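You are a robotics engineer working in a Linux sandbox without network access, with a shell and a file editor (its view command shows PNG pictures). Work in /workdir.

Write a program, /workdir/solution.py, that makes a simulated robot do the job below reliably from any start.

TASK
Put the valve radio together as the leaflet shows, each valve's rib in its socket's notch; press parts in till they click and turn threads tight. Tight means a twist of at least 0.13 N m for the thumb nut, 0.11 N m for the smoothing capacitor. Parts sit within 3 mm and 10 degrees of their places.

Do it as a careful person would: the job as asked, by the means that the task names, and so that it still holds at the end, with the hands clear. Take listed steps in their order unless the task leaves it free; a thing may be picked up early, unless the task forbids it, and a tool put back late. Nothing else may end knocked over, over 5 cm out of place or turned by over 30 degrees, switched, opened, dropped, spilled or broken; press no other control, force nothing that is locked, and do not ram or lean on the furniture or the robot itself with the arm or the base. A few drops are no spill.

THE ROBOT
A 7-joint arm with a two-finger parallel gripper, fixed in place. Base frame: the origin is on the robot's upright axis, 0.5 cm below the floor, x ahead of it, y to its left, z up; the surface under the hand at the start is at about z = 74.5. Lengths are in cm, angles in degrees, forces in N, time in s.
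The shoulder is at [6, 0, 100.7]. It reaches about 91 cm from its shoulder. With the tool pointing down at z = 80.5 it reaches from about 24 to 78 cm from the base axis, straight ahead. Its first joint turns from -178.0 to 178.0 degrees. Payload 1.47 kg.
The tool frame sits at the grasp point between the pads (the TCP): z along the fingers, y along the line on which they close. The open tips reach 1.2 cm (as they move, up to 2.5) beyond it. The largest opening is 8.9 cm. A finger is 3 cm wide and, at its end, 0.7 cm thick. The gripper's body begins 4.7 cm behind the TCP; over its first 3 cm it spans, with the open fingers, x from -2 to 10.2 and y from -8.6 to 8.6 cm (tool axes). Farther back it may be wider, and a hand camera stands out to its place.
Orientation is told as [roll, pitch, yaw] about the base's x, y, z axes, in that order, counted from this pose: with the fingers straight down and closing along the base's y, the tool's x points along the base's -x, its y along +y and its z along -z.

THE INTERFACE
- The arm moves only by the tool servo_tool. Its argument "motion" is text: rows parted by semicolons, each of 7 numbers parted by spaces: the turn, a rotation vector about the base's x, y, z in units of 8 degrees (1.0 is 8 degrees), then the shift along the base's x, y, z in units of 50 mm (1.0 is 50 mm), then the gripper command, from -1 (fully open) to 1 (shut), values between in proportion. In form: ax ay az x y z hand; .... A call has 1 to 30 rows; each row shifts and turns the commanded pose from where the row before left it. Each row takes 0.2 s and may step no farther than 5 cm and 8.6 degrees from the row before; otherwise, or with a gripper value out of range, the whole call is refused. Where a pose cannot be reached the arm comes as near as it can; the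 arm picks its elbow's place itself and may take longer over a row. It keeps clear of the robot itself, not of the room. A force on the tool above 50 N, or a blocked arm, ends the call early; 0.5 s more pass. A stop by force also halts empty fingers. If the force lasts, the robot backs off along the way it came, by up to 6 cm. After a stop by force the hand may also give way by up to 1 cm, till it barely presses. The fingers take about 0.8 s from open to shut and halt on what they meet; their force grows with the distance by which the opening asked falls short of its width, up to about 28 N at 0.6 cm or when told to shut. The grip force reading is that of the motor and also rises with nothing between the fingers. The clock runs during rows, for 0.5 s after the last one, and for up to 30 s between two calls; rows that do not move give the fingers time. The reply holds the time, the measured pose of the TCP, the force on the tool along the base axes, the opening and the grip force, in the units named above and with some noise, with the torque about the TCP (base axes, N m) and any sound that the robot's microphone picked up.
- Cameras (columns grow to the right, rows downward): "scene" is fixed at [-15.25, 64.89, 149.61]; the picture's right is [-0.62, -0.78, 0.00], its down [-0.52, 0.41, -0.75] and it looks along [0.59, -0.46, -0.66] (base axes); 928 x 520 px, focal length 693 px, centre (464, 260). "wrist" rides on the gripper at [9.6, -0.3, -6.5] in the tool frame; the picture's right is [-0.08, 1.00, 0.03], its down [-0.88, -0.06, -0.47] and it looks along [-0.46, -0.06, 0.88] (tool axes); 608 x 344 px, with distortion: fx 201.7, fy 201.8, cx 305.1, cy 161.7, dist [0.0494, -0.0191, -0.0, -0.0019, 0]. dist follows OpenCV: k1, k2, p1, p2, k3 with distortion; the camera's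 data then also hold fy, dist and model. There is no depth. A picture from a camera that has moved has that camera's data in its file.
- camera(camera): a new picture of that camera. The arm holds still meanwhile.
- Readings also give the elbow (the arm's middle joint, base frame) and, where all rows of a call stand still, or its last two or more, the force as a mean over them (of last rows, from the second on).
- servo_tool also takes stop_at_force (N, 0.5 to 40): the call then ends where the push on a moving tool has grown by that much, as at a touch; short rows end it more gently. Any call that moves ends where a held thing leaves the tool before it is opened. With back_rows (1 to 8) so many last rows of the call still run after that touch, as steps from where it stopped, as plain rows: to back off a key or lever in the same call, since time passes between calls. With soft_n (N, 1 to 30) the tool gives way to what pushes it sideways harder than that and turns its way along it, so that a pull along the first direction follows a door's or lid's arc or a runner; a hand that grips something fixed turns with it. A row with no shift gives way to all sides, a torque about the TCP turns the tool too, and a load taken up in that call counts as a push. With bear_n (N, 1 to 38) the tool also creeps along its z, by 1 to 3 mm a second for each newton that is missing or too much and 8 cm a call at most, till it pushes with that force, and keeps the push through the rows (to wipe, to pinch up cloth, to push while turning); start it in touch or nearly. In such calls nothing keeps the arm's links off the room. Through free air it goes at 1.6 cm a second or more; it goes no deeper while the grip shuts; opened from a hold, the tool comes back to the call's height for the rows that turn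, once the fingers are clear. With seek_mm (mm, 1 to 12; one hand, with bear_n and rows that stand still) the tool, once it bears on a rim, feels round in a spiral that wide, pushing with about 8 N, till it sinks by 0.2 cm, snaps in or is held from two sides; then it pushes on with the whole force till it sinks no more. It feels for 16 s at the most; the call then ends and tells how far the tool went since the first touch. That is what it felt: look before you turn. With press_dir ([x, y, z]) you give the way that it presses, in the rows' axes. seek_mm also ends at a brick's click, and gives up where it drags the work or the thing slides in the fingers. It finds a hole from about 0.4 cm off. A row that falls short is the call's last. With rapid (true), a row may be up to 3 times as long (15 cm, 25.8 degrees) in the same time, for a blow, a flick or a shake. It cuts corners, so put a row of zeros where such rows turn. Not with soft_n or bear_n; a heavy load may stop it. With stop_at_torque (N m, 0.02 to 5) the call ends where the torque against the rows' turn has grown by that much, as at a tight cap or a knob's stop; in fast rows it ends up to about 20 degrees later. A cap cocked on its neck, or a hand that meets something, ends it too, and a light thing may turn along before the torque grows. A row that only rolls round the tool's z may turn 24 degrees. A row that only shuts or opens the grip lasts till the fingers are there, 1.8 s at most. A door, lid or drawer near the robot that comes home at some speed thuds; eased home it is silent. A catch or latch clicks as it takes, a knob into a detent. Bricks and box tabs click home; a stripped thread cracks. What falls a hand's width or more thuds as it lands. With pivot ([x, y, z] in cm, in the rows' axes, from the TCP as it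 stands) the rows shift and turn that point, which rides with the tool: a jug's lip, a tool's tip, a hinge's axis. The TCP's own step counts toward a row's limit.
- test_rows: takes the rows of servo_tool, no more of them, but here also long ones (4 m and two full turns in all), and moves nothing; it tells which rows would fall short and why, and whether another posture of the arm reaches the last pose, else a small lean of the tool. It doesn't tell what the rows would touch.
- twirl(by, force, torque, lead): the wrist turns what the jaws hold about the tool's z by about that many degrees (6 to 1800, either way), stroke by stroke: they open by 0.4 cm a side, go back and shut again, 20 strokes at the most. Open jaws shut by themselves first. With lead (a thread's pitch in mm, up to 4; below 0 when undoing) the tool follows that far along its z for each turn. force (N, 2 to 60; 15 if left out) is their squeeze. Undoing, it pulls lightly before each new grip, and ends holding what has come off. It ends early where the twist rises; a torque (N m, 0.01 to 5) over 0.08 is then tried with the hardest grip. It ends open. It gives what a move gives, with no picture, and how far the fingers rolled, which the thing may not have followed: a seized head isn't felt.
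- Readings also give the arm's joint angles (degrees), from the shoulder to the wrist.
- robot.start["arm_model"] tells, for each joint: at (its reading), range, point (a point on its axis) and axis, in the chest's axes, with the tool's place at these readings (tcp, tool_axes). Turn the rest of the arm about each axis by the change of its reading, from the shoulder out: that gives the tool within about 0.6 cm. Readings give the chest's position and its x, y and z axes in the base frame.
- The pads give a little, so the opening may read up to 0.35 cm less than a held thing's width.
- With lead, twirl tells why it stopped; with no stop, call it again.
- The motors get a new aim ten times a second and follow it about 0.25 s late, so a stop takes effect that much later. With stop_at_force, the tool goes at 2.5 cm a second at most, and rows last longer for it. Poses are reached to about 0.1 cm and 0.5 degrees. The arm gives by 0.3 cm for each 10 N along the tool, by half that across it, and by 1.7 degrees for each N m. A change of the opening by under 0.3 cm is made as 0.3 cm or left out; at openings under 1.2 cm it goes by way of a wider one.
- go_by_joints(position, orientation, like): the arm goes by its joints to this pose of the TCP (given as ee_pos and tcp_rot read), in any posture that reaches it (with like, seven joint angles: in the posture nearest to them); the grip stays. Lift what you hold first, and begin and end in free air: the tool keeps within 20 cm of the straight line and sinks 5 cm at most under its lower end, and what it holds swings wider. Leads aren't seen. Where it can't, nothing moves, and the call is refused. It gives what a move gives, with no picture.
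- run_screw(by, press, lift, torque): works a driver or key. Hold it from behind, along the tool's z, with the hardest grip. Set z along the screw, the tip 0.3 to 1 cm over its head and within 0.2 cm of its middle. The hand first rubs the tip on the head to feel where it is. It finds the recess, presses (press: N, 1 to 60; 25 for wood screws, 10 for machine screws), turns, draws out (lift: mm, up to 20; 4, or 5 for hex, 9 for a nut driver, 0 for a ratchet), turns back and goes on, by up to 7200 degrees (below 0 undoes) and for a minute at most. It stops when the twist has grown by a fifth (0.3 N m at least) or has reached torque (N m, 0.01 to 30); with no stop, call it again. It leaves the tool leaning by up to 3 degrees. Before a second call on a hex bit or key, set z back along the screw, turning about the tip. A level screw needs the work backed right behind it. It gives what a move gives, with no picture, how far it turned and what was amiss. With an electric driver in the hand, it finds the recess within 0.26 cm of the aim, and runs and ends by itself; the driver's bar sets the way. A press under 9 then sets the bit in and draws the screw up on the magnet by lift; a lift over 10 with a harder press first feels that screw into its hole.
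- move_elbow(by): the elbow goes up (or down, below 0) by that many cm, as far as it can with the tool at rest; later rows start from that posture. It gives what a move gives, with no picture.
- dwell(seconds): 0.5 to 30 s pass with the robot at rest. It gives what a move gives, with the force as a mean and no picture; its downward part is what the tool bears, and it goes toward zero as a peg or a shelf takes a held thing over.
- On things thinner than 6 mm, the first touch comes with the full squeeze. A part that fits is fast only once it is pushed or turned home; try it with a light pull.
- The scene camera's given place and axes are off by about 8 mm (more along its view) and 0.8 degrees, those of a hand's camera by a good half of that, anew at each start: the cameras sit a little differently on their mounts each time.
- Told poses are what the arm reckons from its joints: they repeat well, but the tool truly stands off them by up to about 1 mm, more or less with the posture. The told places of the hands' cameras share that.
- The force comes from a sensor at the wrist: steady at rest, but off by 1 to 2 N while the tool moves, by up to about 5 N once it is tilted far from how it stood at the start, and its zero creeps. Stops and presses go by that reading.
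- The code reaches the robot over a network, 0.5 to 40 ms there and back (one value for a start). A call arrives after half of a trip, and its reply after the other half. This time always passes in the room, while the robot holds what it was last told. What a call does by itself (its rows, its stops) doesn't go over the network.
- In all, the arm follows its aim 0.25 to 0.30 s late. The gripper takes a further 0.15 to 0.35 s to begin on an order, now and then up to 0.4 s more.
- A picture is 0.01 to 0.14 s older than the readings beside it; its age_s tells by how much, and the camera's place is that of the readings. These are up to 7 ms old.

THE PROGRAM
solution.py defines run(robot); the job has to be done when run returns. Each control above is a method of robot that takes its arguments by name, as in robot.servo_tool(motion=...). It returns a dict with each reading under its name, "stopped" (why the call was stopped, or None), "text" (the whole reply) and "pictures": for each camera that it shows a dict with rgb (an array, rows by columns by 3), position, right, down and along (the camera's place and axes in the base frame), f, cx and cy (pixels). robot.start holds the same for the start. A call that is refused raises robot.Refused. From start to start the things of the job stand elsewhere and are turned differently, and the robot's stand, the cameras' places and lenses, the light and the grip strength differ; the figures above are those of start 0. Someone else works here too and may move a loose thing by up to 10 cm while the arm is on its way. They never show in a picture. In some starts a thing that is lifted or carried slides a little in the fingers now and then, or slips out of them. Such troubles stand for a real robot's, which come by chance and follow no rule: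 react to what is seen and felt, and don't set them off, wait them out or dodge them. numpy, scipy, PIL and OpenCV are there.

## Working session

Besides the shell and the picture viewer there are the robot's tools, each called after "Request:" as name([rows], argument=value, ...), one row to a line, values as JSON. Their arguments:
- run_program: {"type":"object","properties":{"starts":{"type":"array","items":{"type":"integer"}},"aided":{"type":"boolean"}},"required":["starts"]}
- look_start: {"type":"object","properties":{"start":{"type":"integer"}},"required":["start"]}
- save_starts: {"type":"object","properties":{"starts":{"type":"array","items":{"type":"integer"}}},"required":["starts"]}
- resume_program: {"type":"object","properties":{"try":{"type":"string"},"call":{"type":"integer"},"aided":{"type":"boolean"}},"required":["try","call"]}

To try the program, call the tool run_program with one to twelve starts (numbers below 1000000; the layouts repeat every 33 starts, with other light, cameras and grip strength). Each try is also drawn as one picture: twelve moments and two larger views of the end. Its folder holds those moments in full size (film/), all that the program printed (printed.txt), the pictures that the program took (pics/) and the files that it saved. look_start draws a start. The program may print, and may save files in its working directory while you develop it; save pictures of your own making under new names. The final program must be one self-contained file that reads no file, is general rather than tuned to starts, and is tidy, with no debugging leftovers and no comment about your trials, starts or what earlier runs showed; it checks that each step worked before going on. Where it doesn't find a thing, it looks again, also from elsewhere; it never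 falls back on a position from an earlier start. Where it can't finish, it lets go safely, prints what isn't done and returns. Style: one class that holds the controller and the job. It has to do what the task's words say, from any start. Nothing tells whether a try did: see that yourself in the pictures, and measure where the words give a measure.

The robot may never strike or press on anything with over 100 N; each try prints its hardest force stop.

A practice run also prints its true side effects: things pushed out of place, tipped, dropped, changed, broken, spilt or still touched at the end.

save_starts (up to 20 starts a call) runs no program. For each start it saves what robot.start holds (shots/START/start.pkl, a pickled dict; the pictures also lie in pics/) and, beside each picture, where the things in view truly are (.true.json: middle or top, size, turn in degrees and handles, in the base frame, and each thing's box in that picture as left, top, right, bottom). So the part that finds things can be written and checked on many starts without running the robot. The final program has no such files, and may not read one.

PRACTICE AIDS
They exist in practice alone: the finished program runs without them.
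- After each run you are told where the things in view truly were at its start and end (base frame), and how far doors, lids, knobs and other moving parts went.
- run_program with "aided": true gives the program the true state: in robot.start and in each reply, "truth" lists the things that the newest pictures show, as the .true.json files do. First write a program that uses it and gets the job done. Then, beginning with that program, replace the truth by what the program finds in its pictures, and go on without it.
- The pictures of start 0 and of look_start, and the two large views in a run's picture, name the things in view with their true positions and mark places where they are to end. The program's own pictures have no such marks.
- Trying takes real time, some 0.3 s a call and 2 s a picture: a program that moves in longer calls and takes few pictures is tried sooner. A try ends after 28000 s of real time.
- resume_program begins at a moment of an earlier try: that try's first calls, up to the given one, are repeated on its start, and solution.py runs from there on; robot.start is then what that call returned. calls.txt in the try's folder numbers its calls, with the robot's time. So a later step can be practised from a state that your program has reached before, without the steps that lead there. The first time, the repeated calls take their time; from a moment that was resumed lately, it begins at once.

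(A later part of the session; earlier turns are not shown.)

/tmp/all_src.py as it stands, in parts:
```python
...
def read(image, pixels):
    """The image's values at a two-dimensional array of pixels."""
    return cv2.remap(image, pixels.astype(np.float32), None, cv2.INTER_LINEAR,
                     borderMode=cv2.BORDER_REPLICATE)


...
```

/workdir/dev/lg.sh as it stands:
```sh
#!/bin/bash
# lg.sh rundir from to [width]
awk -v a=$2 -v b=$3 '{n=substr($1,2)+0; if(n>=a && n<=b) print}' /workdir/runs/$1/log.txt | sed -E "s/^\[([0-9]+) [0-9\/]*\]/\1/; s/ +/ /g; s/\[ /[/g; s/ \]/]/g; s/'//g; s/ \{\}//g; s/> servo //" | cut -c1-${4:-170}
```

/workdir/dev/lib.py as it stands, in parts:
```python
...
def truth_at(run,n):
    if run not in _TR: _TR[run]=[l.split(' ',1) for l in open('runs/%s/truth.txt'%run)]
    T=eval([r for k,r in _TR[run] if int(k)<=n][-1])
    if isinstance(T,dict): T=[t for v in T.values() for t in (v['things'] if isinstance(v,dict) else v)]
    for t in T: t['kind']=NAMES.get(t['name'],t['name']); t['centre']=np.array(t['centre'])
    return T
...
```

```bash
cd /workdir && cat src/i_*.py
```

```text
    def rib_scores(self, valve, picture):
        """For each turn of a valve by 3 degrees: how clearly a picture shows a white rib between
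        dark flanks there. It is -1 for the sides that the picture doesn't show."""
        marks = [turn(Z, angle)[:3, 1] * -radius + z * Z for z in (1.3, 1.55, 1.8)
                 for angle, radius in ((0, 1.5), (-30, 1.2), (30, 1.2))]
        points = np.array([apply(valve.pose @ spin @ grow(self.scale), marks)
                           for spin in turn(Z, np.arange(0, 360, 3))])
        colours, shown = sample(picture, picture.image, points)
        white, left, right = colours.min(2).reshape(-1, 3, 3).mean(1).T
        seen = apply(inv(picture.pose), points[:, 0])
        outward = unit((points[:, 0] - valve.pose[:3, 3]) * (1, 1, 0))
        sight = unit(picture.pose[:3, 3] - points[:, 0])
        shown = shown.all(1) & (cast(self.around(picture, valve), seen)[0] > 1) & (lean(sight) > 17)
        shown &= np.sum(outward * unit(sight * (1, 1, 0)), 1) > 0.72
        scores = ndimage.gaussian_filter1d(white, 1, mode="wrap") / (np.maximum(left, right) + 15)
        return np.where(shown, scores, -1)

    def find_rib(self, valve):
        """Turns a standing valve's pose to match its rib; tells whether any side showed the rib."""
        scores = np.max([self.rib_scores(valve, picture) for picture in valve.pictures], 0)
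        bearings = heading(-valve.pose[:3, 1]) + np.arange(0, 360, 3)
        while scores.max() < 1.8 and scores.min() < 0:
            bearing = bearings[ndimage.gaussian_filter1d(1.0 * (scores < 0), 7, mode="wrap").argmax()]
            picture = self.look_at(valve.pose[:3, 3] + 2 * Z, 16, bearing, 38)
            tried = np.where(np.abs(wrap(bearings - bearing)) < 25, 0, -1)
            scores = np.max([scores, tried, self.rib_scores(valve, picture)], 0)
        log("rib", scores.max(), (scores > 0).mean())  #dev
        valve.pose = valve.pose @ turn(Z, 3 * scores.argmax())
        return scores.max() > 1.45

    def read_dial(self, dial):
        """Turns the dial's pose to match its print, whose red pointer is left of the middle."""
        tries = [self.refine(Record(kind="dial", pose=dial.pose @ shift(x * X)), dial.pictures)
                 for x in (-1, 0, 1)]
        dial.pose = max(tries, key=lambda seen: seen.grade).pose
        grid = level_grid((0, 0), 1.8, 0.05, 0.5)
        face = plan_view(dial.pictures, [picture.image for picture in dial.pictures],
                         apply(dial.pose, grid * self.scale))[0].mean(0)
        red = -ndimage.gaussian_filter1d(face[:, 0] - face[:, 1], 3, order=2)
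        pointer = grid[0, red.argmax(), 0]
        log("pointer", pointer, red.max(), [round(float(t.grade), 2) for t in tries])  #dev
        if not 0.45 < abs(pointer) < 1.15:
            raise RuntimeError("the dial's pointer was not seen")
        dial.pose = dial.pose @ turn(Z, 180 * (pointer > 0))
        if abs(dial.pose[2, 3] - self.table - REST_TOP) < 0.5:
            self.forget(*self.loose("rest"))
            self.things.append(Record(kind="rest", pose=shift(-REST_TOP * Z) @ dial.pose))

    def loose(self, kind):
        parts = [thing for thing in self.things if thing.kind == kind and not hasattr(thing, "seat")]
        return sorted(parts, key=lambda p: (lean(p.pose[:3, 2]) > 20, distance(p.pose, self.tool)))

    def forget(self, *gone):
        self.things = [thing for thing in self.things if not any(thing is other for other in gone)]

    def look_round(self, middle):
        """Takes stock anew near a point, where something is not as it was."""
        middle = np.r_[middle[:2], self.table]
        along = heading(self.chassis.pose[:3, 0])
        pictures = self.looks((middle + 7 * turn(Z, bearing)[:3, 0], 26, bearing, 8)
                              for bearing in along + np.array([30, 150, 270]))
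        for thing in [thing for kind in set(KIT) for thing in self.loose(kind)]:
            if norm(self.middle(thing) - middle) < 18:
                seen = self.refine(thing, pictures, (4, 3, 2))
                if seen.views > 1 and seen.grade < 0.15:
                    log("forget", thing.kind, seen.grade)  #dev
                    self.forget(thing)
        self.take_stock(pictures, middle, 24)

    def locate(self, kind):
        """A loose part of a kind, freshly seen from near by; it is searched for if it has gone."""
        for offset in (-11, 11, -5):
            if not self.loose(kind):
                self.survey(offset)
            for part in self.loose(kind)[:1]:
                found = self.close_look(part)
                if found:
                    self.things.append(found)
                    return found
                self.look_round(self.middle(part))
        raise LookupError(f"the {kind} was not found")

    def move_chassis(self, pose):
        self.chassis.pose = pose
        for thing in self.things:
            if hasattr(thing, "seat"):
                thing.pose = pose @ thing.seat

    def fix_chassis(self, pictures, reaches=(6, 3, 2)):
        """Corrects the chassis's pose by pictures; tells whether they show it about there."""
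        seen = self.refine(self.chassis, pictures, reaches, (1, 1, 0.01, 0.01, 0.01, 2))
        log("chassis", seen.grade, seen.support, (seen.pose - self.chassis.pose)[:2, 3], turn_between(self.chassis.pose, seen.pose)[2]); keep_fit("chassis", seen)  #dev
        if seen.support > 0.45:
            self.move_chassis(seen.pose)
        return seen.support > 0.45

    def check_chassis(self):
        """Looks whether the chassis is where it was, and finds it anew if it isn't."""
        middle = self.middle(self.chassis)
        if not self.fix_chassis([self.look_at(middle, 30)]):
            pictures = [self.look_at(middle, 40, bearing, 15) for bearing in (0, 120, 240)]
            score, pose = spot_chassis(pictures, self.shoulder, self.table, self.palette)
            if score > 0.35:
                self.move_chassis(pose)
                self.fix_chassis([self.develop(picture) for picture in pictures], (6, 4, 3, 2))

    # ---- choosing grips

    def grips(self, width, height, spin, slant=0.0, bite=0.0, aside=0.0, costs=0.0):
        """Poses of the tool in a part's frame. The pads pinch it at a height on its axis, with a
        bite beyond that point; the tool is spun round the axis and slants away from it."""
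        back = np.multiply.outer(tip(width * self.scale) - bite, Z)
        poses = (turn(Z, spin) @ shift(np.multiply.outer(height, self.scale * Z)) @ turn(Y, slant)
                 @ DOWN @ shift(np.multiply.outer(aside, X) - back))
        return Record(width=width * self.scale, poses=poses, costs=costs + np.zeros(len(poses)))

    def top_grips(self, part):
        """The grips that suit mounting a part. A valve's rib is to face the camera."""
        form = HANDLING[part.kind]
        if part.kind == "fuse":
            return self.end_grips(part, (0,), (0.1, -0.1), (0,))
        if part.kind == "dial":
            spin, bite, aside = combos((0, 180), (0, -0.45), range(-9, 10, 3))
            return self.grips(form.width, form.tips, spin, 0, bite, aside, abs(aside) - 6 * bite)
        if part.kind in VALVES:
            spin = np.arange(40.0, 141, 10)
            return self.grips(form.width, form.tips, spin, costs=((spin - 90) / 60) ** 2)
        width = 1.12 if part.kind == "plug" else form.width
        return self.grips(width, form.tips, np.arange(0.0, 360, form.repeat))

    def end_grips(self, part, slants, bites, asides):
        """The grips that take a lying part by its two ends."""
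        spin, slant, bite, aside = combos((0, 180), slants, bites, asides)
        costs = 4 * (bite.max() - bite) + 2 * aside ** 2
        grips = self.grips(MODELS[part.kind].length, 0, spin, slant, bite, aside, costs)
        level = shift(self.middle(part)) @ turn(Z, heading(part.pose[:3, 2]) + 90)
        grips.poses = inv(part.pose) @ level @ grips.poses
        return grips

    def side_grips(self, part, slants, shares=(0,)):
        """The grips that take a part as it rests, at these slants to its axis, and by these
        shares of its length off the usual place."""
        form, lying = HANDLING[part.kind], 20 < lean(part.pose[:3, 2]) < 160
        rolls = (0, -8, 8, -16, 16, -22, 22) if lying else range(0, 360, 15)
        if part.kind == "can":
            rolls = (0,) if lying else range(0, 360, 90)
        roll, slant, flip, share, bite, aside = combos(
            rolls, slants, (-1, 1), shares, (0.3, 0.5, 0.75, 1.0, 1.3), np.arange(-3, 4) * 0.4)
        spin = lying * heading(part.pose[2, :2]) + roll + 90 * (1 - flip)
        height = form.side + share * MODELS[part.kind].length
        costs = 1.5 / np.minimum(bite, 1.5 - abs(aside)) + lying * (roll / 12) ** 2 + 5 * abs(share)
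        return self.grips(form.width, height, spin, slant * flip, bite, aside, costs)

    def handle_grips(self, width, spins):
        """The grips on the plug's handle that just keep clear of its disc."""
        spin, slant, aside = combos(spins, range(-56, 57, 8), np.arange(-0.6, 0.65, 0.05))
        sine, cosine = np.sin(np.radians(slant)), np.cos(np.radians(slant))
        bite = (0.9 * self.scale - 1.5 * np.abs(sine) + aside * sine) / cosine
        costs = np.where(bite > -0.55, np.exp(-2 * bite) + np.abs(aside), np.inf)
        return self.grips(width, 2.8, spin, slant, bite, aside, costs)

    def seats(self, kind, place):
        """The poses that a part may have in its place on the chassis."""
        poses = (self.chassis.pose @ shift(np.multiply(place, self.scale))
                 @ turn(Z, np.arange(0, 360, HANDLING[kind].repeat)))
        costs = np.zeros(len(poses))
        if kind == "fuse":
            way, roll = combos((0, 1), range(-32, 33, 4))
            poses = poses[way.astype(int)] @ turn(Z, 90) @ turn(X, 90) @ turn(Z, roll)
            costs = np.abs(roll) / 10
        return Record(poses=poses, costs=costs, floor=0.0, room=-0.1)

    def free_spots(self, part, stance):
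        """Poses in which a part rests, tilted as in a stance, on open table within easy reach."""
        spots = self.plan[::5, ::5].reshape(-1, 3)
        reach = norm((spots - self.shoulder)[:, :2])
        keep = (self.from_edge(spots) > 6) & (reach > 32) & (reach < 66)
        keep &= self.grounds(spots[None])[0][2][0]
        spots, reach = spots[keep], reach[keep]
        room = self.room(spots[:, None] + 1.5 * Z, 0.0, [part], 99)
        sheet = box_gap(apply(inv(self.sheet), spots + 10 * Z), (23, 33, 0))
        faults = [(8 - room) / 2, (np.abs(reach - 48) - 8) / 6, (12 - self.from_edge(spots)) / 5,
                  (18 - sheet) / 5]
        costs = norm(spots - self.middle(part)) / 30 + np.maximum(faults, 0).sum(0)
        costs[room < 3.5] = np.inf
        at, angle = combos(np.argsort(costs)[:80], range(0, 360, 20)).astype(int)
        stance = shift(-stance[:3, 3]) @ stance
        points = apply(stance, MODELS[part.kind].points * self.scale)
        rest = shift([*-points.mean(0)[:2], -points[:, 2].min()]) @ stance
        return Record(poses=shift(spots[at]) @ turn(Z, angle) @ rest, costs=costs[at],
                      floor=0.0, room=0.35)

    def rightings(self, part):
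        """Grips and goals, the best first, that stand a part up where it is easily taken."""
        tilt = lean(part.pose[:3, 2])
        if part.kind == "plug":
            block = self.loose("block")[0]
            place = np.multiply((*BLOCK_HOLES["plug"], BLOCK_TOP - 0.85), self.scale)
            hole = Record(poses=block.pose @ shift(place) @ turn(Z, np.arange(0, 360, 10)),
                          costs=np.zeros(36), floor=BLOCK_TOP * self.scale, room=0.0)
            yield self.handle_grips(1.12, (0, 180)), hole
            if tilt < 60:
                yield self.handle_grips(2.15, (90, 270)), hole
            for way in (-34, 34):
                yield self.side_grips(part, range(55, 100, 7)), self.free_spots(part, turn(X, way))
        elif tilt > 150:
            yield self.side_grips(part, range(115, 151, 7)), self.free_spots(part, turn(X, 90))
            yield self.side_grips(part, range(135, 171, 7)), self.free_spots(part, turn(X, 110))
        elif part.kind not in ("fuse", "dial"):
            slants = (0, 7, 15, 30, 45) if tilt < 20 else range(30, 66, 7)
            yield self.side_grips(part, slants), self.free_spots(part, np.eye(4))
            if part.kind in ("nut", "knob"):
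                tipped = turned(part.pose, unit(np.cross(part.pose[:3, 2], Z)), tilt - 34)
                yield self.side_grips(part, range(50, 86, 7)), self.free_spots(part, tipped)

    def plan_detour(self, part, margins):
        """A plan for standing a part up, or else for laying it where that can be done."""
        spots, open_ = self.free_spots(part, part.pose), part.kind == "fuse"
        for grips, goals in self.rightings(part):
            plan = self.plan_transfer(part, grips, goals, margins)
            if plan:
                return plan
            costs = self.grip_costs(part, grips, goals)
            if costs.min() < np.inf and not np.any(open_):
                poses = spots.poses @ grips.poses[costs.argmin()]
                joints, reached = inverse(self.arm, poses @ shift(-4 * Z))
                open_ = reached & (strain(joints) < 0.5) & (self.arm_room(joints) > 3)
                open_ &= self.hand_room(poses, grips.width + 2, [part], 9) > 1.5
        spots.costs += np.where(open_, 0, 20)
        choices = [self.side_grips(part, range(50, 141, 10))]
        if abs(part.pose[2, 2]) < 0.3:
            asides = np.linspace(-1, 1, 9) * {"nut": 1.8, "knob": 1.8, "fuse": 1.4}.get(part.kind, 1)
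            choices.append(self.end_grips(part, range(-60, 61, 10), (0, 0.3, 0.7, 1), asides))
        if self.setbacks or margins != MARGINS[0]:
            choices.append(self.side_grips(part, range(0, 181, 15), (0, -0.3, -0.15, 0.15)))
        plans = (self.plan_transfer(part, grips, spots, margins) for grips in choices)
        return next(filter(None, plans), None)

    def grip_costs(self, part, grips, goals):
        """The grips' costs, by how the tool leans and clears the ground at the part and the goals."""
        open_, shut = (hand_balls(grips.width + margin, self.eye[:3, 3]) for margin in (1.4, 0))
        balls, costs = np.concatenate([open_, shut - (0, 0, 0, 0.1)]), grips.costs
        balls[balls[:, 3] > 1.2, 3] += 0.3
        for pose, floor in ((part.pose, 0.12), (goals.poses[0], goals.floor + 0.05)):
            tools = pose @ grips.poses
            lowest = (tools[:, 2, :3] @ balls[:, :3].T + tools[:, 2, 3:] - balls[:, 3]).min(1)
            tilt = lean(-tools[:, :3, 2])
            costs = np.where((lowest > self.table + floor) & (tilt < 72), costs + (tilt / 55) ** 2, np.inf)
        return costs

    def grip_room(self, part, width, poses):
        """The room for the open hand at poses round a part, and on its way there."""
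        return np.min([self.hand_room(way, width, [part], 9)
                       for way in (poses, poses @ shift(-3 * Z))], 0)

    def plan_transfer(self, part, grips, goals, margins, most_roll=180.0):
        """A grip with which the part can be taken from where it is and left at one of the goals."""
        best, costs = None, self.grip_costs(part, grips, goals)
        cradled = part.kind == "fuse" and part.pose[2, 3] > self.table + BLOCK_TOP
        spare, least = margins[0], min(margins[1], -0.1 if cradled else 1)
        taking, leaving = (functools.partial(self.grip_room, part, grips.width + margin)
                           for margin in (spare, 0.9))
        for _ in range(10):
            take = self.choose(part.pose @ grips.poses, costs, taking, least, least + 1, 4)
            if take is None or (best and take.cost > best.cost - 0.5):
                break
            grip = grips.poses[take.index]
            leave = self.choose(goals.poses @ grip, goals.costs, leaving, goals.room, 1.5, 4,
                                most_roll)
            if leave and (best is None or take.cost + leave.cost < best.cost):
                best = Record(take=take, leave=leave, cost=take.cost + leave.cost, grip=grip,
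                              width=grips.width, spare=spare, floor=goals.floor,
                              goal=goals.poses[leave.index])
            costs[norm(turn_between(grip, grips.poses)) < 7] = np.inf
        if best: log("plan", part.kind, best.cost, "lean", lean(-best.take.pose[:3, 2]), lean(-best.leave.pose[:3, 2]), "to", best.goal[:3, 3], lean(best.goal[:3, 2]))  #dev
        return best

    # ---- taking and putting down

    def open_to(self, width):
        self.held, self.width = None, min(width, WIDEST)
        self.stay()

    def rise(self, height):
        self.glide(shift(height * Z) @ self.aim, step=1.5)

    def feel_to(self, goal, force, step=0.12):
        """Moves slowly towards a pose till something is touched; gives the way that is left."""
        self.run_rows(self.rows_through([goal], step), stop_at_force=force)
        return distance(goal, self.tool)

    def lower_to(self, goal, force, beyond=0.4):
        """Lowers the tool till it touches; gives how far above a pose that is."""
        self.feel_to(shift((self.felt_offset - beyond) * Z) @ goal, force)
        return (self.tool - goal)[2, 3] - self.felt_offset

    def take(self, part, plan):
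        """Grips a part and lifts it, after a last look to see that it is still there."""
        self.open_to(plan.width + plan.spare)
        points = apply(inv(plan.grip), MODELS[part.kind].points * self.scale)
        depth = tip(self.width) - points[np.abs(points[:, 0]) < 2, 2].min(initial=0.4)
        back = shift(-np.clip(depth + 1.0, 3, 5) * Z)
        self.travel(plan.take.pose @ back, plan.take.joints)
        self.stay()
        picture = self.snap()
        seen = self.refine(part, [picture], (5, 3, 2), (0.3, 0.3, 0.01, 0.01, 0.01, 2))
        sight = unit(self.middle(part) - picture.pose[:3, 3])
        aside = norm(np.cross(self.middle(seen) - self.middle(part), sight))
        log("last look", seen.grade, (self.middle(seen) - self.middle(part))[:2]); keep_fit("last", seen)  #dev
        ray = apply(inv(picture.pose), [self.middle(part)])
        hidden = cast(self.around(picture, part)[:-1], ray)[0][0] < 1
        seen_through = part.kind in ("clear", "shield") and abs(sight[:2] @ part.pose[:2, 2]) > 0.7
        amiss = seen.grade < 0.15 / (1 + self.setbacks) or aside > 0.5
        if amiss and not hidden and not seen_through:
            raise RuntimeError(f"the {part.kind} has been moved")
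        if self.feel_to(plan.take.pose, 6.0, 0.4) > 0.35:
            raise RuntimeError(f"the fingers met something beside the {part.kind}")
        self.stay(jaw=1.0)
        if self.state["opening"] < 0.6:
            self.blanks.append(self.middle(part))
        self.held, part.grip, part.width = part, inv(self.tool) @ part.pose, plan.width
        part.grip[1, 3] = inv(plan.grip)[1, 3]
        part.way_back = Record(goal=part.pose, leave=plan.take, floor=0.0)
        self.rise(3)
        self.check_grip()

    def check_grip(self):
        if abs(self.state["opening"] + 0.1 - self.held.width) > 0.4:
            raise RuntimeError(f"the {self.held.kind} is not in the fingers as it should be")

    def see_grip(self, picture):
        """Corrects by a picture how the held part sits in the fingers, in which it may have slid."""
        part, pads = self.held, self.tool @ shift(1.5 * Z)
        part.pose = self.tool @ part.grip
        firm, slid = (self.refine(part, [picture], reaches, np.multiply((1, 0.02, 1, 0.2, 12, 0.2), play), pads)
                      for reaches, play in (((3, 2), 0.03), ((16, 10, 5, 3, 2), 0.4)))
        log("in hand", part.kind, firm.support, slid.support, (inv(self.tool) @ slid.pose - part.grip)[:3, 3], turn_between(part.grip, inv(self.tool) @ slid.pose)); keep_fit("hand", slid)  #dev
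        clear = slid.support > max(1.5 * firm.support, 0.45) and part.kind != "fuse"
        if clear and distance(slid.pose, part.pose) > 0.3:
            log("SLID")  #dev
            part.pose = slid.pose
        if part.kind in VALVES:
            kind, part.kind = part.kind, "rib"
            seen = self.refine(part, [picture], (7, 5, 3, 2), (0.01,) * 5 + (12,), part.pose)
            log("rib turn", seen.support, turn_between(part.pose, seen.pose)); keep_fit("rib", seen)  #dev
            part.kind, part.pose = kind, seen.pose
        part.grip = inv(self.tool) @ part.pose

    def let_go(self, part, margin):
        self.open_to(part.width + margin)
        self.glide(self.aim @ shift(-4.5 * Z), step=1.5)

    def put_down(self, part, plan, height=7.0):
        """Leaves the held part at the plan's goal, on the table or in the block's hole."""
        goal = plan.goal @ inv(part.grip)
        self.travel(shift(height * Z) @ goal, plan.leave.joints)
        self.check_grip()
        if self.feel_to(shift(1.4 * Z) @ goal, 5, 0.45) > 1.2:
            self.lost = plan.goal[:3, 3]
            raise RuntimeError(f"something is in the way of the {part.kind}")
        left = self.lower_to(goal, 2.5, 0.7)
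        for offset in (0.12, -0.12, 0.24, -0.24, 0.36, -0.36) * bool(plan.floor):
            log("hole", left)  #dev
            if left < 0.45:
                break
            aim = shift(offset * plan.goal[:3, 0]) @ goal
            self.glide(shift(0.4 * Z) @ self.aim, shift((left + 0.4) * Z) @ aim, step=0.3)
            left = self.lower_to(aim, 2.5)
        log("put down", left)  #dev
        part.pose = self.tool @ part.grip
        self.let_go(part, 1.4)
```

```bash
cd /workdir && cat src/y_*.py; cat build.sh; cat dev/lib.py dev/ed.py; ls runs | head -50; du -sh runs
```

```text
    # ---- mounting

    def make_ready(self, kind, place):
        """A part of a kind and a plan for mounting it; if need be it is stood up or moved first."""
        for detours in range(6):
            if kind == "plug":
                self.locate("block")
            part, seats = self.locate(kind), self.seats(kind, place)
            seats.room -= 0.2 * max(detours - 1, 0)
            ready = kind == "fuse" or lean(part.pose[:3, 2]) < 20
            ready = kind == "dial" or (ready and not self.on_deck(self.middle(part)))
            if kind == "fuse":
                level = turn(Z, heading(part.pose[:3, 2]) + 90) @ turn(X, 90)
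                part.pose = shift(self.middle(part)) @ level
            elif kind == "dial":
                self.read_dial(part)
            elif kind in VALVES and ready:
                ready = self.find_rib(part)
            keep_state(self, "s%04d" % _N[0])  #dev
            for margins in MARGINS:
                if margins != MARGINS[0]: log("MARGINS", margins)  #dev
                plan = ready and self.plan_transfer(part, self.top_grips(part), seats, margins,
                                                    40 if kind in TIGHT else 180)
                if plan:
                    return part, plan
                plan = self.plan_detour(part, margins)
                if plan:
                    break
            else:
                raise RuntimeError(f"there is no way to grip the {kind}")
            self.take(part, plan)
            self.put_down(part, plan)
        raise RuntimeError(f"the {kind} does not stay as it is put")

    def lead_in(self, part, seat):
        """Lowers the held part into its seat; if it rests on the rim, feels round and tries anew."""
        form = HANDLING[part.kind]
        for twist in (0, 0, 5, -5):
            goal = seat @ turn(Z, twist * (part.kind in VALVES))
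            over = shift((form.entry + 1.5) * Z)
            self.glide(over @ self.chassis.pose @ goal @ inv(part.grip), step=1.0)
            self.stay()
            self.check_grip()
            picture = self.snap()
            self.see_grip(picture)
            if not self.fix_chassis([picture]) and not self.setbacks:
                raise RuntimeError("the chassis is not where it was")
            home = self.chassis.pose @ goal @ inv(part.grip)
            self.glide(shift(-0.7 * Z) @ over @ home, step=0.4)
            left = self.lower_to(home, 4)
            log("LEFT", part.kind, left, "of", form.entry); self.snap()  #dev
            if form.firm < left < form.entry + 0.6 and part.kind != "fuse":
                self.stay(3, bear_n=9, seek_mm=3)
                left = (self.tool - home)[2, 3]
                log("after seek", (self.tool - home)[:3, 3])  #dev
            self.check_grip()
            if left < form.firm or self.clicked:
                return
            self.rise(1.0)
        raise RuntimeError(f"the {part.kind} does not go into its seat")

    @property
    def clicked(self):
        return "snap" in self.sounds or "click" in self.sounds

    def press(self, forces):
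        """Bears down harder and harder, while keeping the push straight, till there is a click."""
        start, moved = self.tool, np.zeros(3)
        for force in forces:
            if self.clicked or (start - self.tool)[2, 3] > 0.9:
                break
            step = ((start - self.tool)[:3, 3] + 0.015 * np.array(self.state["force"])) * (1, 1, 0)
            moved += step
            if force <= 38:
                self.run_rows([np.r_[0, 0, 0, step]] + [np.zeros(6)] * 3, bear_n=force)
            else:
                step[2] = -0.03 * np.clip(force - self.state["force"][2], 0, 8)
                self.run_rows([np.r_[0, 0, 0, step / 3]] * 3)
            log("after bear", force, (self.tool - start)[:3, 3], np.array(self.state["force"]))  #dev
        self.run_rows([np.r_[0, 0, 0, -moved / 4]] * 4, bear_n=1.5)

    def push_on(self, part, forces):
        """Presses on a part with the shut fingers; gives how far above its place it then is."""
        top = apply(part.pose, MODELS[part.kind].points * self.scale)[:, 2].max()
        ends = apply(self.tool, [(x, 0, tip(0)) for x in (-1.4, 1.4)])
        on_corner = np.ptp(ends[:, 2]) > 0.2 and part.kind not in (*VALVES, "fuse")
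        end = ends[ends[:, 2].argmin()] if on_corner else ends.mean(0)
        goal = shift(np.r_[self.middle(part)[:2], top] - end) @ self.tool
        self.glide(shift(2.5 * Z) @ goal, step=1.5)
        self.open_to(0.0)
        self.glide(shift(1.2 * Z) @ goal, step=1.0)
        left = self.lower_to(goal, 3)
        log("top at", left)  #dev
        if forces and -0.3 < left < HANDLING[part.kind].firm + 0.2:
            self.press(forces)
            left = (self.tool - goal)[2, 3]
        self.rise(3)
        return left

    def screw(self, part):
        """Turns a part till it is tight, in strokes that keep the hand's camera and the forearm
        away from the shoulder, and the finger tips off what is under the part."""
        level = (part.pose @ inv(part.grip))[2, 3] + max(self.felt_offset, 0) + 0.2
        for _ in range(22):
            if abs(self.joints[2] + 8) > 16:
                self.command("move_elbow", by=10)
            back = np.clip(self.joints[6] + 100, 100, 180)
            self.run_rows([np.r_[back * Z, (level - self.tool[2, 3]) * Z] / 9] * 9)
            stopped = self.command("twirl", by=165, force=20, lead=1.2,
                                   torque=TIGHT[part.kind] + 0.05)
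            if "twist" in str(stopped):
                return True
        return False

    def reach_round(self, part):
        """Brings the open fingers round a part in its seat."""
        self.open_to(part.width + 0.9)
        if distance(self.tool, part.hold.pose) > 0.5:
            self.travel(part.hold.pose @ shift(-4.5 * Z), part.hold.joints)
            self.feel_to(part.hold.pose, 6, 0.4)

    def pull_on(self, part):
        """Grips a mounted part again and tries it with a light pull; if it is loose, keeps it."""
        self.reach_round(part)
        self.held = part
        self.stay()
        if self.feel_to(shift(1.5 * Z) @ self.aim, 4) < 0.9:
            del part.seat
            self.rise(HANDLING[part.kind].entry)
            raise RuntimeError(f"the {part.kind} is not fast")
        self.glide(part.hold.pose, step=0.2)
        self.let_go(part, 0.9)

    def dropped_in(self, part, seat):
        """Whether a part has slipped out of the fingers straight into its seat."""
        home = self.chassis.pose @ seat
        self.stay(3)
        if self.state["opening"] > 0.6 or norm((self.tool - home)[:2, 3]) > 4:
            return False
        self.get_clear()
        part.pose = shift(0.3 * Z) @ home
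        seen = self.refine(part, self.close_views(part), spread=(0.3, 0.3, 0.5, 4, 4, 4))
        log("DROPPED IN", seen.grade, (seen.pose - home)[:3, 3]); keep_fit("in", seen)  #dev
        return seen.grade > 0.4 and norm((seen.pose - home)[:2, 3]) < 0.35

    def insert(self, kind, place):
        """Brings a part into its seat, and presses it in or starts its thread."""
        part, plan = self.make_ready(kind, place)
        seat = inv(self.chassis.pose) @ plan.goal
        self.take(part, plan)
        self.sounds = ""
        try:
            self.travel(shift((HANDLING[kind].entry + 2.5) * Z) @ plan.leave.pose, plan.leave.joints)
            self.lead_in(part, seat)
        except RuntimeError:
            if not self.dropped_in(part, seat):
                raise
            self.things.append(part)
            self.lost = None
        part.seat, part.place, part.hold = seat, place, plan.leave
        part.pose = self.chassis.pose @ seat
        if self.held:
            if kind in TIGHT:
                self.run_rows([np.r_[15 * Z, 0, 0, 0]] * 6, bear_n=3)
                self.run_rows([np.r_[-15 * Z, 0, 0, 0]] * 11, bear_n=5, stop_at_torque=0.12)
            elif kind not in ("fuse", "dial"):
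                self.press((8, 16) if kind == "shield" else (8, 16, 24))
            part.hold = Record(pose=self.tool, joints=self.joints)
        return part

    def mount(self, kind, place):
        """Does one step of the leaflet, or what is left of it, and feels whether the part is home."""
        placed = [thing for thing in self.things
                  if hasattr(thing, "seat") and (thing.kind, thing.place) == (kind, place)]
        part = placed[0] if placed else self.insert(kind, place)
        self.reach_round(part)
        tight = kind in TIGHT and self.screw(part)
        self.let_go(part, 0.9)
        forces = (8, 16, 24, 31, 38, 38, 44) * (kind in CLICKING and not self.clicked)
        left = self.push_on(part, forces)
        if forces and left < -0.3:  # the fingers may have slid off it
            left = self.push_on(part, ())
        log("DONE", kind, tight or self.clicked, left)  #dev
        if left < -0.3:
            self.forget(part)
            self.lost = self.middle(part)
            raise RuntimeError(f"the {kind} is not in its place")
        if kind in TIGHT and left > 0.1 and self.setbacks < 2:
            raise RuntimeError(f"the {kind} is not yet down")
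        fast = self.clicked if kind in CLICKING else tight or kind not in TIGHT
        if not fast or left > (0.45 if self.clicked else 0.28):
            self.pull_on(part)
            self.doubts.append(f"the {kind} holds, but may not be fully home")
        elif self.clicked:
            self.felt_offset += 0.3 * min(left, 0.2)
        for rest in self.loose("rest") * (kind == "dial"):
            rest = self.close_look(rest, False) or rest
            self.things.append(rest)

    # ---- setbacks and the whole job

    def get_clear(self):
        """Frees the hand after a step has gone wrong; a loose part that it holds is put back."""
        self.stay(3)
        if self.held and self.state["opening"] < 0.6:
            self.lost = self.tool[:3, 3]
            self.forget(self.held)
            self.open_to(2.0)
        elif hasattr(self.held, "seat"):
            self.open_to(self.held.width + 0.9)
        if fold(self.joints[None])[0] > 177:
            self.command("move_elbow", by=5)
        for by in (3, -1):
            if "robot" not in str(self.run_rows(self.rows_through([shift(4 * Z) @ self.tool], 1))):
                break
            self.command("move_elbow", by=by)  # the arm is too near its own body
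        if self.held:
            self.held.width = self.state["opening"] + 0.1
            self.put_down(self.held, self.held.way_back, 2.5)

    def recover(self):
        self.failures.append(self.bound_for)
        self.get_clear()
        if not self.unknown_height:
            self.check_chassis()
        if self.lost is not None:
            middle, self.lost = self.lost, None
            self.look_round(middle)

    def attempt(self, step, *arguments):
        """Does a step; after a setback, looks what is amiss and tries again."""
        self.failures = []
        for self.setbacks in itertools.count():
            try:
                if self.setbacks:
                    self.recover()
                return step(*arguments)
            except RuntimeError as trouble:
                import traceback; log("TROUBLE", trouble, [(f.name, f.lineno) for f in traceback.extract_tb(trouble.__traceback__)][1:])  #dev
                keep_state(self, "t%04d" % _N[0])  #dev
                if self.setbacks >= 6:
                    raise
                continue  #dev
                print(f"Trying again, as {trouble}.")

    def withdraw(self):
        """Sets down whatever is still held, and lifts the hand away from the work."""
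        try:
            self.get_clear()
        except RuntimeError:
            if self.held:
                self.feel_to(shift((self.table - self.tool[2, 3]) * Z) @ self.tool, 3, 0.4)
                self.open_to(self.held.width + 1.4)
        self.run_rows(self.rows_through([self.raised(self.tool, 20)], 1.5))

    def build(self):
        steps = list(STEPS)
        try:
            self.attempt(self.find_chassis)
            self.attempt(self.survey)
            self.unknown_height = 0.0
            while steps:
                self.attempt(self.mount, *steps[0])
                del steps[0]
        except (RuntimeError, LookupError) as trouble:
            import traceback; log("GIVE UP", traceback.format_exc())  #dev
            print(f"Stopped, as {trouble}. Not done:", ", ".join(kind for kind, _ in steps))
        for doubt in self.doubts:
            print(f"Not certain: {doubt}.")
        self.withdraw()


def run(robot):
    RadioBuilder(robot).build()
#!/bin/bash
cd /workdir
if [ "$1" = final ]; then cat src/[a-y]_*.py | grep -v '#dev$' > solution.py; else cat src/[a-z]_*.py $1 > solution.py; fi
python3 -c "exec(open('/workdir/solution.py').read())"
import glob, pickle, json, os, sys, time
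sys.path.insert(0,'/workdir/dev'); os.chdir('/workdir')
from mont import mont
_src=''.join(open(f).read() for f in sorted(glob.glob('/workdir/src/[a-z]_*.py')))
open('/tmp/all_src.py','w').write(_src)
exec(compile(_src,'/tmp/all_src.py','exec'))
np.set_printoptions(precision=2,suppress=True,linewidth=170)
def gam(im,g=0.7): return (255*(np.clip(im,0,255)/255.)**g).astype(np.uint8)
def draw_fit(p,e,sc=3,box=None,pose=None):
    px=e.pixels if pose is None else project(p.lens,apply(pose,e.points))
    if box is None:
        c=(px.min(0)+px.max(0))/2; h=max((px.max(0)-px.min(0)).max()/2+8,15); box=(c[0]-h,c[1]-h,2*h,2*h); sc=sc*100/(2*h)
    M=np.array([[sc,0,-box[0]*sc],[0,sc,-box[1]*sc]],float)
    im=cv2.warpAffine(gam(p.image),M,(int(round(box[2]*sc)),int(round(box[3]*sc))),flags=cv2.INTER_CUBIC)
    for a,b,w,n in zip(px,e.found,e.weight,e.across):
        good=w>0.3 and abs((a-b)@n)<1
        cv2.circle(im,tuple(np.round((M@[*a,1])*4).astype(int)),4,(0,255,0) if good else (255,0,255),-1,cv2.LINE_AA,2)
    return im
def load_run(d, names=("high","fronts","close","low"), state="state"):
    b=RadioBuilder.__new__(RadioBuilder); b.__dict__.update(pickle.load(open(d+'/%s.pkl'%state,'rb')))
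    b.palette=palette_of(np.vstack([b.palette.colours[0],COLOURS[1:]]))
    if not any(t.kind=='wall' for t in b.things): b.things[1:1]=[Record(kind='wall',pose=b.things[0].pose@turn(Z,a)) for a in (-15,15)]
    if not hasattr(b,'sheet'):
        b.things=[t for t in b.things if t.kind!='leaflet']; F=pickle.load(open(d+'/fronts.pkl','rb')); rest=b.things[3:]; b.things=b.things[:3]
        for p in F: p.lens=b.lens; b.develop(p)
        b.place_leaflet(F,1.0); b.things+=rest
    b.fixed=b.things[1:5]; b.blanks=[]
    P={}; b.chart=likeness_chart(b.palette.colours[0])
    for n in names:
        P[n]=pickle.load(open(d+'/'+n+'.pkl','rb'))
        for p in P[n]: p.lens=b.lens; b.develop(p)
    b.chart=likeness_chart(b.palette.colours[0]); return b,P
def survey_dirs():
    out={}
    for d in sorted(glob.glob('runs/*_start*')):
        if os.path.exists(d+'/low.pkl') and os.path.exists(d+'/state.pkl'): out[int(d.split('start')[1])]=d
    return dict(sorted(out.items()))

NAMES={'round shield':'shield','dial plate':'dial','grey radio valve':'grey','red radio valve':'red','gold radio valve':'gold','clear radio valve':'clear','square coil can':'can','cream knob':'knob','thumb nut':'nut','smoothing capacitor':'capacitor','voltage link':'plug','cartridge fuse':'fuse','parts block':'block','radio chassis':'chassis'}
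def truth_of(s):
    out=[]
    for f in glob.glob('shots/%d/pics/*.true.json'%(s%33)):
        for t in json.load(open(f))['things']:
            t['kind']=NAMES.get(t['name'],t['name'])
            if not any(t['centre']==o['centre'] for o in out): out.append(t)
    return out

def load23():
    d='runs/007_start23'; C=pickle.load(open(d+'/calib.pkl','rb')); P={}
    class Rb: start=pickle.load(open('shots/23/start.pkl','rb'))
    b=RadioBuilder(Rb); b.gain=np.float32([1,1.03,1.12])*0.85; b.scale=.94; b.table=73.6; b.unknown_height=0
    b.palette=palette_of(np.vstack([(165,160,160),COLOURS[1:]]))
    b.chassis=Record(kind='chassis',pose=shift([41,30.6,73.6])@turn(Z,-59.4)); b.things=[b.chassis]
    for k in C:
        w=pickle.load(open(f'{d}/{k}.pkl','rb'))['pictures']['wrist']
        P[k]=b.develop(Record(lens=b.lens,rgb=w['rgb'],told=b.camera_pose(w),hand=hand_model(8.9)))
    ch=[p for k,p in P.items() if k[:2]=='ch']; b.calibrate(ch,(8,5,3,2))
    for p in P.values(): b.develop(p)
    b.leaflet=Record(kind='leaflet',pose=b.chassis.pose@shift(60*Y)@turn(X,60)); b.plan=level_grid((41,30),75,.5,b.table); b.inland=b.plan[...,0]*0+9
    b.chart=likeness_chart(b.palette.colours[0]); return b,P

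def state_at(run,n,pre='s'):
    d='runs/'+run; f=[f for f in sorted(glob.glob(d+'/%s[0-9]*.pkl'%pre)) if int(f[-8:-4])<=n][-1]
    return load_run(d,(),f.split('/')[-1][:-4])[0]
def pic_at(b,run,n):
    w=pickle.load(open('runs/%s/p%04d.pkl'%(run,n),'rb'))
    p=b.develop(Record(lens=b.lens,rgb=w['rgb'],told=w['told'],hand=hand_model(w['opening']))); p.n=n; p.info=w; return p
def pics_in(b,run,a,z): return [pic_at(b,run,int(f[-8:-4])) for f in sorted(glob.glob('runs/%s/p[0-9]*.pkl'%run)) if a<=int(f[-8:-4])<=z]
def crop(p,pt,half,size=240,g=0.7):
    pt=np.asarray(pt,float); q=apply(inv(p.pose),pt); c=project(p.lens,q); h=half*200/q[2]; sc=size/2/h
    M=np.array([[-sc,0,size/2+c[0]*sc],[0,-sc,size/2+c[1]*sc]]); return cv2.warpAffine(gam(p.image,g),M,(size,size),flags=cv2.INTER_CUBIC)
def reply(run,n):
    import re
    s='\n'+open('runs/%s/replies.txt'%run).read(); blk=s[s.index('\n%d '%n):][:6000]
    return {k:eval(re.search(r'\n ?%s: (\[.*?\]|[-\d.]+)'%k,blk).group(1)) for k in('ee_pos','tcp_rot','force','torque','opening','grasp_force','joint angles')}
def events(run,word):
    import re
    return [(int(m.group(1)),m.group(2)) for m in re.finditer(r'\[(\d+) [\d/]+\] (%s.*)'%word,open('runs/%s/log.txt'%run).read())]
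_TR={}
def truth_at(run,n):
    if run not in _TR: _TR[run]=[l.split(' ',1) for l in open('runs/%s/truth.txt'%run)]
    T=eval([r for k,r in _TR[run] if int(k)<=n][-1])
    if isinstance(T,dict): T=[t for v in T.values() for t in (v['things'] if isinstance(v,dict) else v)]
    for t in T: t['kind']=NAMES.get(t['name'],t['name']); t['centre']=np.array(t['centre'])
    return T
def runs(*pats): return [d[5:] for p in pats for d in sorted(glob.glob('runs/%s*'%p))]
def set_things(b,p):
    b.things=[Record(**t.__dict__) for t in p.info['things']]; b.chassis=b.things[0]; b.things=b.things[:1]+b.fixed+[t for t in b.things[1:] if t.kind not in('leaflet','wall')]; b.held=None; b.unknown_height=0
import glob
def rep(old,new,count=1):
    hits=[f for f in glob.glob('/workdir/src/*.py') if old in open(f).read()]
    assert len(hits)==1,(hits,old)
    s=open(hits[0]).read(); assert count==0 or s.count(old)==count,(s.count(old),old)
    open(hits[0],'w').write(s.replace(old,new))
def fn(name,new):
    """replace a def (function or method) by new text"""
    import re
    hits=[]
    for f in glob.glob('/workdir/src/[a-y]*.py'):
        s=open(f).read(); m=re.search(r'^( *)def %s\('%name,s,re.M)
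        if m: hits.append((f,s,m))
    assert len(hits)==1,(name,len(hits))
    f,s,m=hits[0]; ind=len(m.group(1))
    e=re.search(r'\n+(?= {0,%d}\S)|\s*\Z'%ind,s[m.end():])
    end=m.end()+e.start()
    if new.strip(): s=s[:m.start()]+new.strip('\n')+s[end:]
    else: s=s[:m.start()]+s[m.end()+e.end():]
    open(f,'w').write(s)
002_start1
005_start0
006_start0
007_start23
008_start19
008_start7
009_start0
009_start1
009_start10
009_start11
009_start12
009_start2
009_start3
009_start4
009_start5
009_start6
009_start8
009_start9
010_start0
010_start4
011_start0
012_start13
012_start14
012_start15
012_start16
012_start17
012_start18
012_start20
012_start21
013_start14
014_start0
015_start21
015_start22
015_start23
015_start24
015_start25
015_start26
015_start27
015_start28
016_start33
016_start34
016_start35
016_start36
016_start37
016_start38
016_start39
016_start40
016_start41
016_start42
016_start43
7.3G	runs
```

```bash
cd /workdir && ls runs | cut -d_ -f1 | uniq -c | tr '\n' ';'; echo; for p in 016 020 025 028 029 030 033; do echo $p $(du -shc runs/${p}_* | tail -1); done; df -h . | tail -1; free -m; nproc; ls runs/029_start216 | wc -l
```

```text
      1 002;      1 005;      1 006;      1 007;      2 008;     12 009;      2 010;      1 011;      8 012;      1 013;      1 014;      8 015;     12 016;     12 017;      1 018;      8 019;      6 020;     12 026;      1 027;     12 028;     12 029;      8 030;      7 033;
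016 160K total
020 160K total
025 0 total
028 56K total
029 72K total
030 2.5G total
033 4.3G total
/dev/vda        252G  9.0G   73G  12% /
               total        used        free      shared  buff/cache   available
Mem:            3984         329        3701          13         156        3655
Swap:              0           0           0
2
0du: cannot access 'runs/025_*': No such file or directory
```

```bash
cd /workdir && cat dev/pv.py dev/fm.py dev/drops.py dev/exp2.py; dev/lg.sh 033_start228 255 400 170 | grep -v '  > ' | head -50
```

```text
# pv.py cols scale 020_66:935[-940] ...
import sys,glob,cv2,os,pickle,numpy as np; sys.path.insert(0,'/workdir/dev'); os.chdir('/workdir')
from mont import mont
ims=[];L=[]
for a in sys.argv[3:]:
    r,span=a.split(':'); s=list(map(int,span.split('-')))
    for f in sorted(glob.glob('runs/%s/p[0-9]*.pkl'%r.replace('_','_start'))):
        if s[0]<=int(f[-8:-4])<=s[-1]:
            im=np.uint8(255*(pickle.load(open(f,'rb'))['rgb']/255.)**.7); ims.append(cv2.resize(im,None,fx=float(sys.argv[2]),fy=float(sys.argv[2]))); L.append(r[4:]+':'+f[-8:-4])
mont(ims,int(sys.argv[1]),labels=L)
# fm.py cols scale 020_66:500-600:nut ...
import sys,glob,cv2,os; sys.path.insert(0,'/workdir/dev'); os.chdir('/workdir')
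from mont import mont
ims=[];L=[]
for a in sys.argv[3:]:
    r,span,k=(a+':').split(':')[:3]; lo,hi=map(int,span.split('-'))
    for f in sorted(glob.glob('runs/%s/f[0-9]*%s*.jpg'%(r.replace('_','_start'),k))):
        n=os.path.basename(f)
        if lo<=int(n[1:5])<=hi: ims.append(cv2.resize(cv2.imread(f)[...,::-1],None,fx=float(sys.argv[2]),fy=float(sys.argv[2]))); L.append(r[4:]+'/'+n[1:-4])
mont(ims,int(sys.argv[1]),labels=L)
exec(open('/workdir/dev/lib.py').read())
import re
tot=collections.Counter()
for run in runs(*sys.argv[1:]):
    ev=sorted(events(run,'DROP ')+events(run,'TROUBLE')+events(run,'GIVE UP')+events(run,'DONE')+events(run,'stock'),key=lambda e:e[0]); cur=None; out=[]
    def close(n,how):
        global cur
        if cur:
            tot[cur[1],how]+=1
            if cur[2] or how!='ok' or n-cur[0]>110: out.append('%s@%d-%d %s: %s'%(cur[1],cur[0],n,how,'; '.join(cur[2])))
        cur=None
    for n,t in ev:
        w=t.split()
        if w[0]=='DROP': close(n,'ok'); cur=[n,w[1],[]]
        elif w[0]=='DONE': close(n,'ok')
        elif w[0]=='GIVE': close(n,'LOST')
        elif w[0]=='stock' and cur:
            p=np.array(re.search(r'\[(.*?)\]',t).group(1).split(),float); T=[norm(x['centre']-p) for x in truth_at(run,n) if x['kind']==w[1]]
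            if min(T+[99])>2: cur[2].append('%d false? %s %s (%.0f,%.0f)'%(n,w[1],w[2],*p[:2]))
        elif w[0]=='TROUBLE' and cur and 'purpose' not in t: cur[2].append('%d %s'%(n,re.sub(r'\b(the|as it|should be|is|a move was stopped:) ','',t[8:].split(' [(')[0])[:34]))
    print('==',run); [print('  ',o) for o in out]
print(sorted(tot.items()))

def _drop_test():
    """Lets parts fall on the way, and only finds and takes them again."""
    import traceback
    PLAN = dict(shield=5, knob=4, nut=3, fuse=4, plug=2, clear=2)
    def step(self, kind, place):
        part, plan = self.make_ready(kind, place); self.take(part, plan)
        if not self.due:
            self.put_down(part, part.way_back, 2.5); log("DONE", kind, True, 0.0); return
        rows_of = self.run_rows
        def run_rows(rows, jaw=None, **o):
            at = self.tool[:3, 3] + np.cumsum([r[3:] for r in rows], 0)
            k = int(self.dice.random() ** 1.3 * (~self.on_deck(at)).sum())
            del self.run_rows; self.due -= 1
            if k: rows_of(rows[:k])
            log("DROP", self.held.kind, self.tool[:3, 3] - self.table * Z)
            rows_of([r / 3 for r in rows[k:k + 3]] + [np.zeros(6)] * 3, jaw=1 - 2 * min(self.held.width + 0.7, WIDEST) / WIDEST)
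            raise RuntimeError("dropped on purpose")
        self.run_rows = run_rows
        try: self.travel(shift((HANDLING[kind].entry + 2.5) * Z) @ plan.leave.pose, plan.leave.joints)
        finally: self.__dict__.pop("run_rows", None)
    def build(self):
        self.attempt(self.find_chassis); self.attempt(self.survey); self.unknown_height = 0.0
        for kind, self.due in PLAN.items():
            self.failures, self.setbacks = [], 0
            twin = self.loose(kind)[1:]
            for t in twin: t.seat, t.place = inv(self.chassis.pose) @ t.pose, None
            while True:
                try:
                    if self.setbacks: self.recover()
                    step(self, kind, dict(STEPS)[kind]); break
                except Exception as e:
                    log("TROUBLE", e, [(f.name, f.lineno) for f in traceback.extract_tb(e.__traceback__)][2:]); keep_state(self, "t%04d" % _N[0])
                    self.setbacks += 1
                    if "on purpose" in str(e): self.setbacks, self.failures = 1, []
                    if self.setbacks > 4 or not isinstance(e, RuntimeError):
                        log("GIVE UP", kind, repr(e))
                        if isinstance(e, LookupError): KIT.remove(kind)
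                        try: self.get_clear()
                        except Exception: pass
                        break
    RadioBuilder.build = build
_drop_test()
256 look shield [(0.64, 0.81, 0)] [49.36 37.91 77.62] 
256 plan shield 0.36 lean 0.0 0.0 to [50.26 14.51 78.32] 0.0
260 last look 0.65 [0.03 0.02]
264 DROP shield [49.58 34.95 10.91]
265 TROUBLE dropped on purpose [(travel, 1091), (glide, 993), (run_rows, 2145)]
271 chassis 0.58 0.88 [0.02 0.01] -0.0
286 look shield [(0.14, 0.25, 12)] [53.88 24.31 83.98] 
292 look shield [(0.26, 0.19, 176)] [47.19 27.96 77.61] 
298 look shield [(0.48, 0.11, 166)] [38.39 22.35 81.92] 
304 look shield [(0.25, 0.14, 92)] [30.53 21.37 76.11] 
310 look shield [(0.28, 0.19, 178)] [47.08 28.02 77.63] 
316 look shield [(0.17, 0.2, 17)] [46.12 16.55 82.97] 
322 look shield [(0.21, 0.09, 173)] [45.36 48.72 77.73] 
374 look shield [(0.35, 0.2, 94)] [45.92 34.49 76.2] 
380 look shield [(0.35, 0.21, 92)] [45.94 34.46 76.04] 
384 look shield [(0.25, 0.28, 88)] [83.82 73.94 76.18] 
393 look shield [(0.23, 0.12, 90)] [30.16 -56.71 76.21] 
```

```bash
cd /workdir && rm -f v/m.png; python3 dev/pv.py 3 0.85 033_228:271-281 033_228:370-374; python3 - <<'E'
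exec(open('/workdir/dev/lib.py').read())
for n in (280,374):
    print([(t['kind'],t['centre'],{k:v for k,v in t.items() if k in('size','turn','axis','axes','tilt')}) for t in truth_at('033_start228',n) if t['kind']=='shield'])
print(truth_at('033_start228',374)[0])
E
```

```text
[('shield', array([46. , 34.7, 77.6]), {'size': [3.8, 3.8, 6.6], 'tilt': 60}), ('shield', array([32.4, 31.2, 77.6]), {'size': [3.8, 3.8, 6.6], 'tilt': 0})]
[('shield', array([46. , 34.7, 77.6]), {'size': [3.8, 3.8, 6.6], 'tilt': 60}), ('shield', array([32.4, 31.2, 77.6]), {'size': [3.8, 3.8, 6.6], 'tilt': 0})]
{'name': 'radio chassis', 'centre': array([41.9,  8. , 79. ]), 'size': [36.2, 20.1, 9.4], 'yaw': -102.0, 'tilt': 0, 'foot_top_z': [74.3, 83.7], 'kind': 'chassis'}
```

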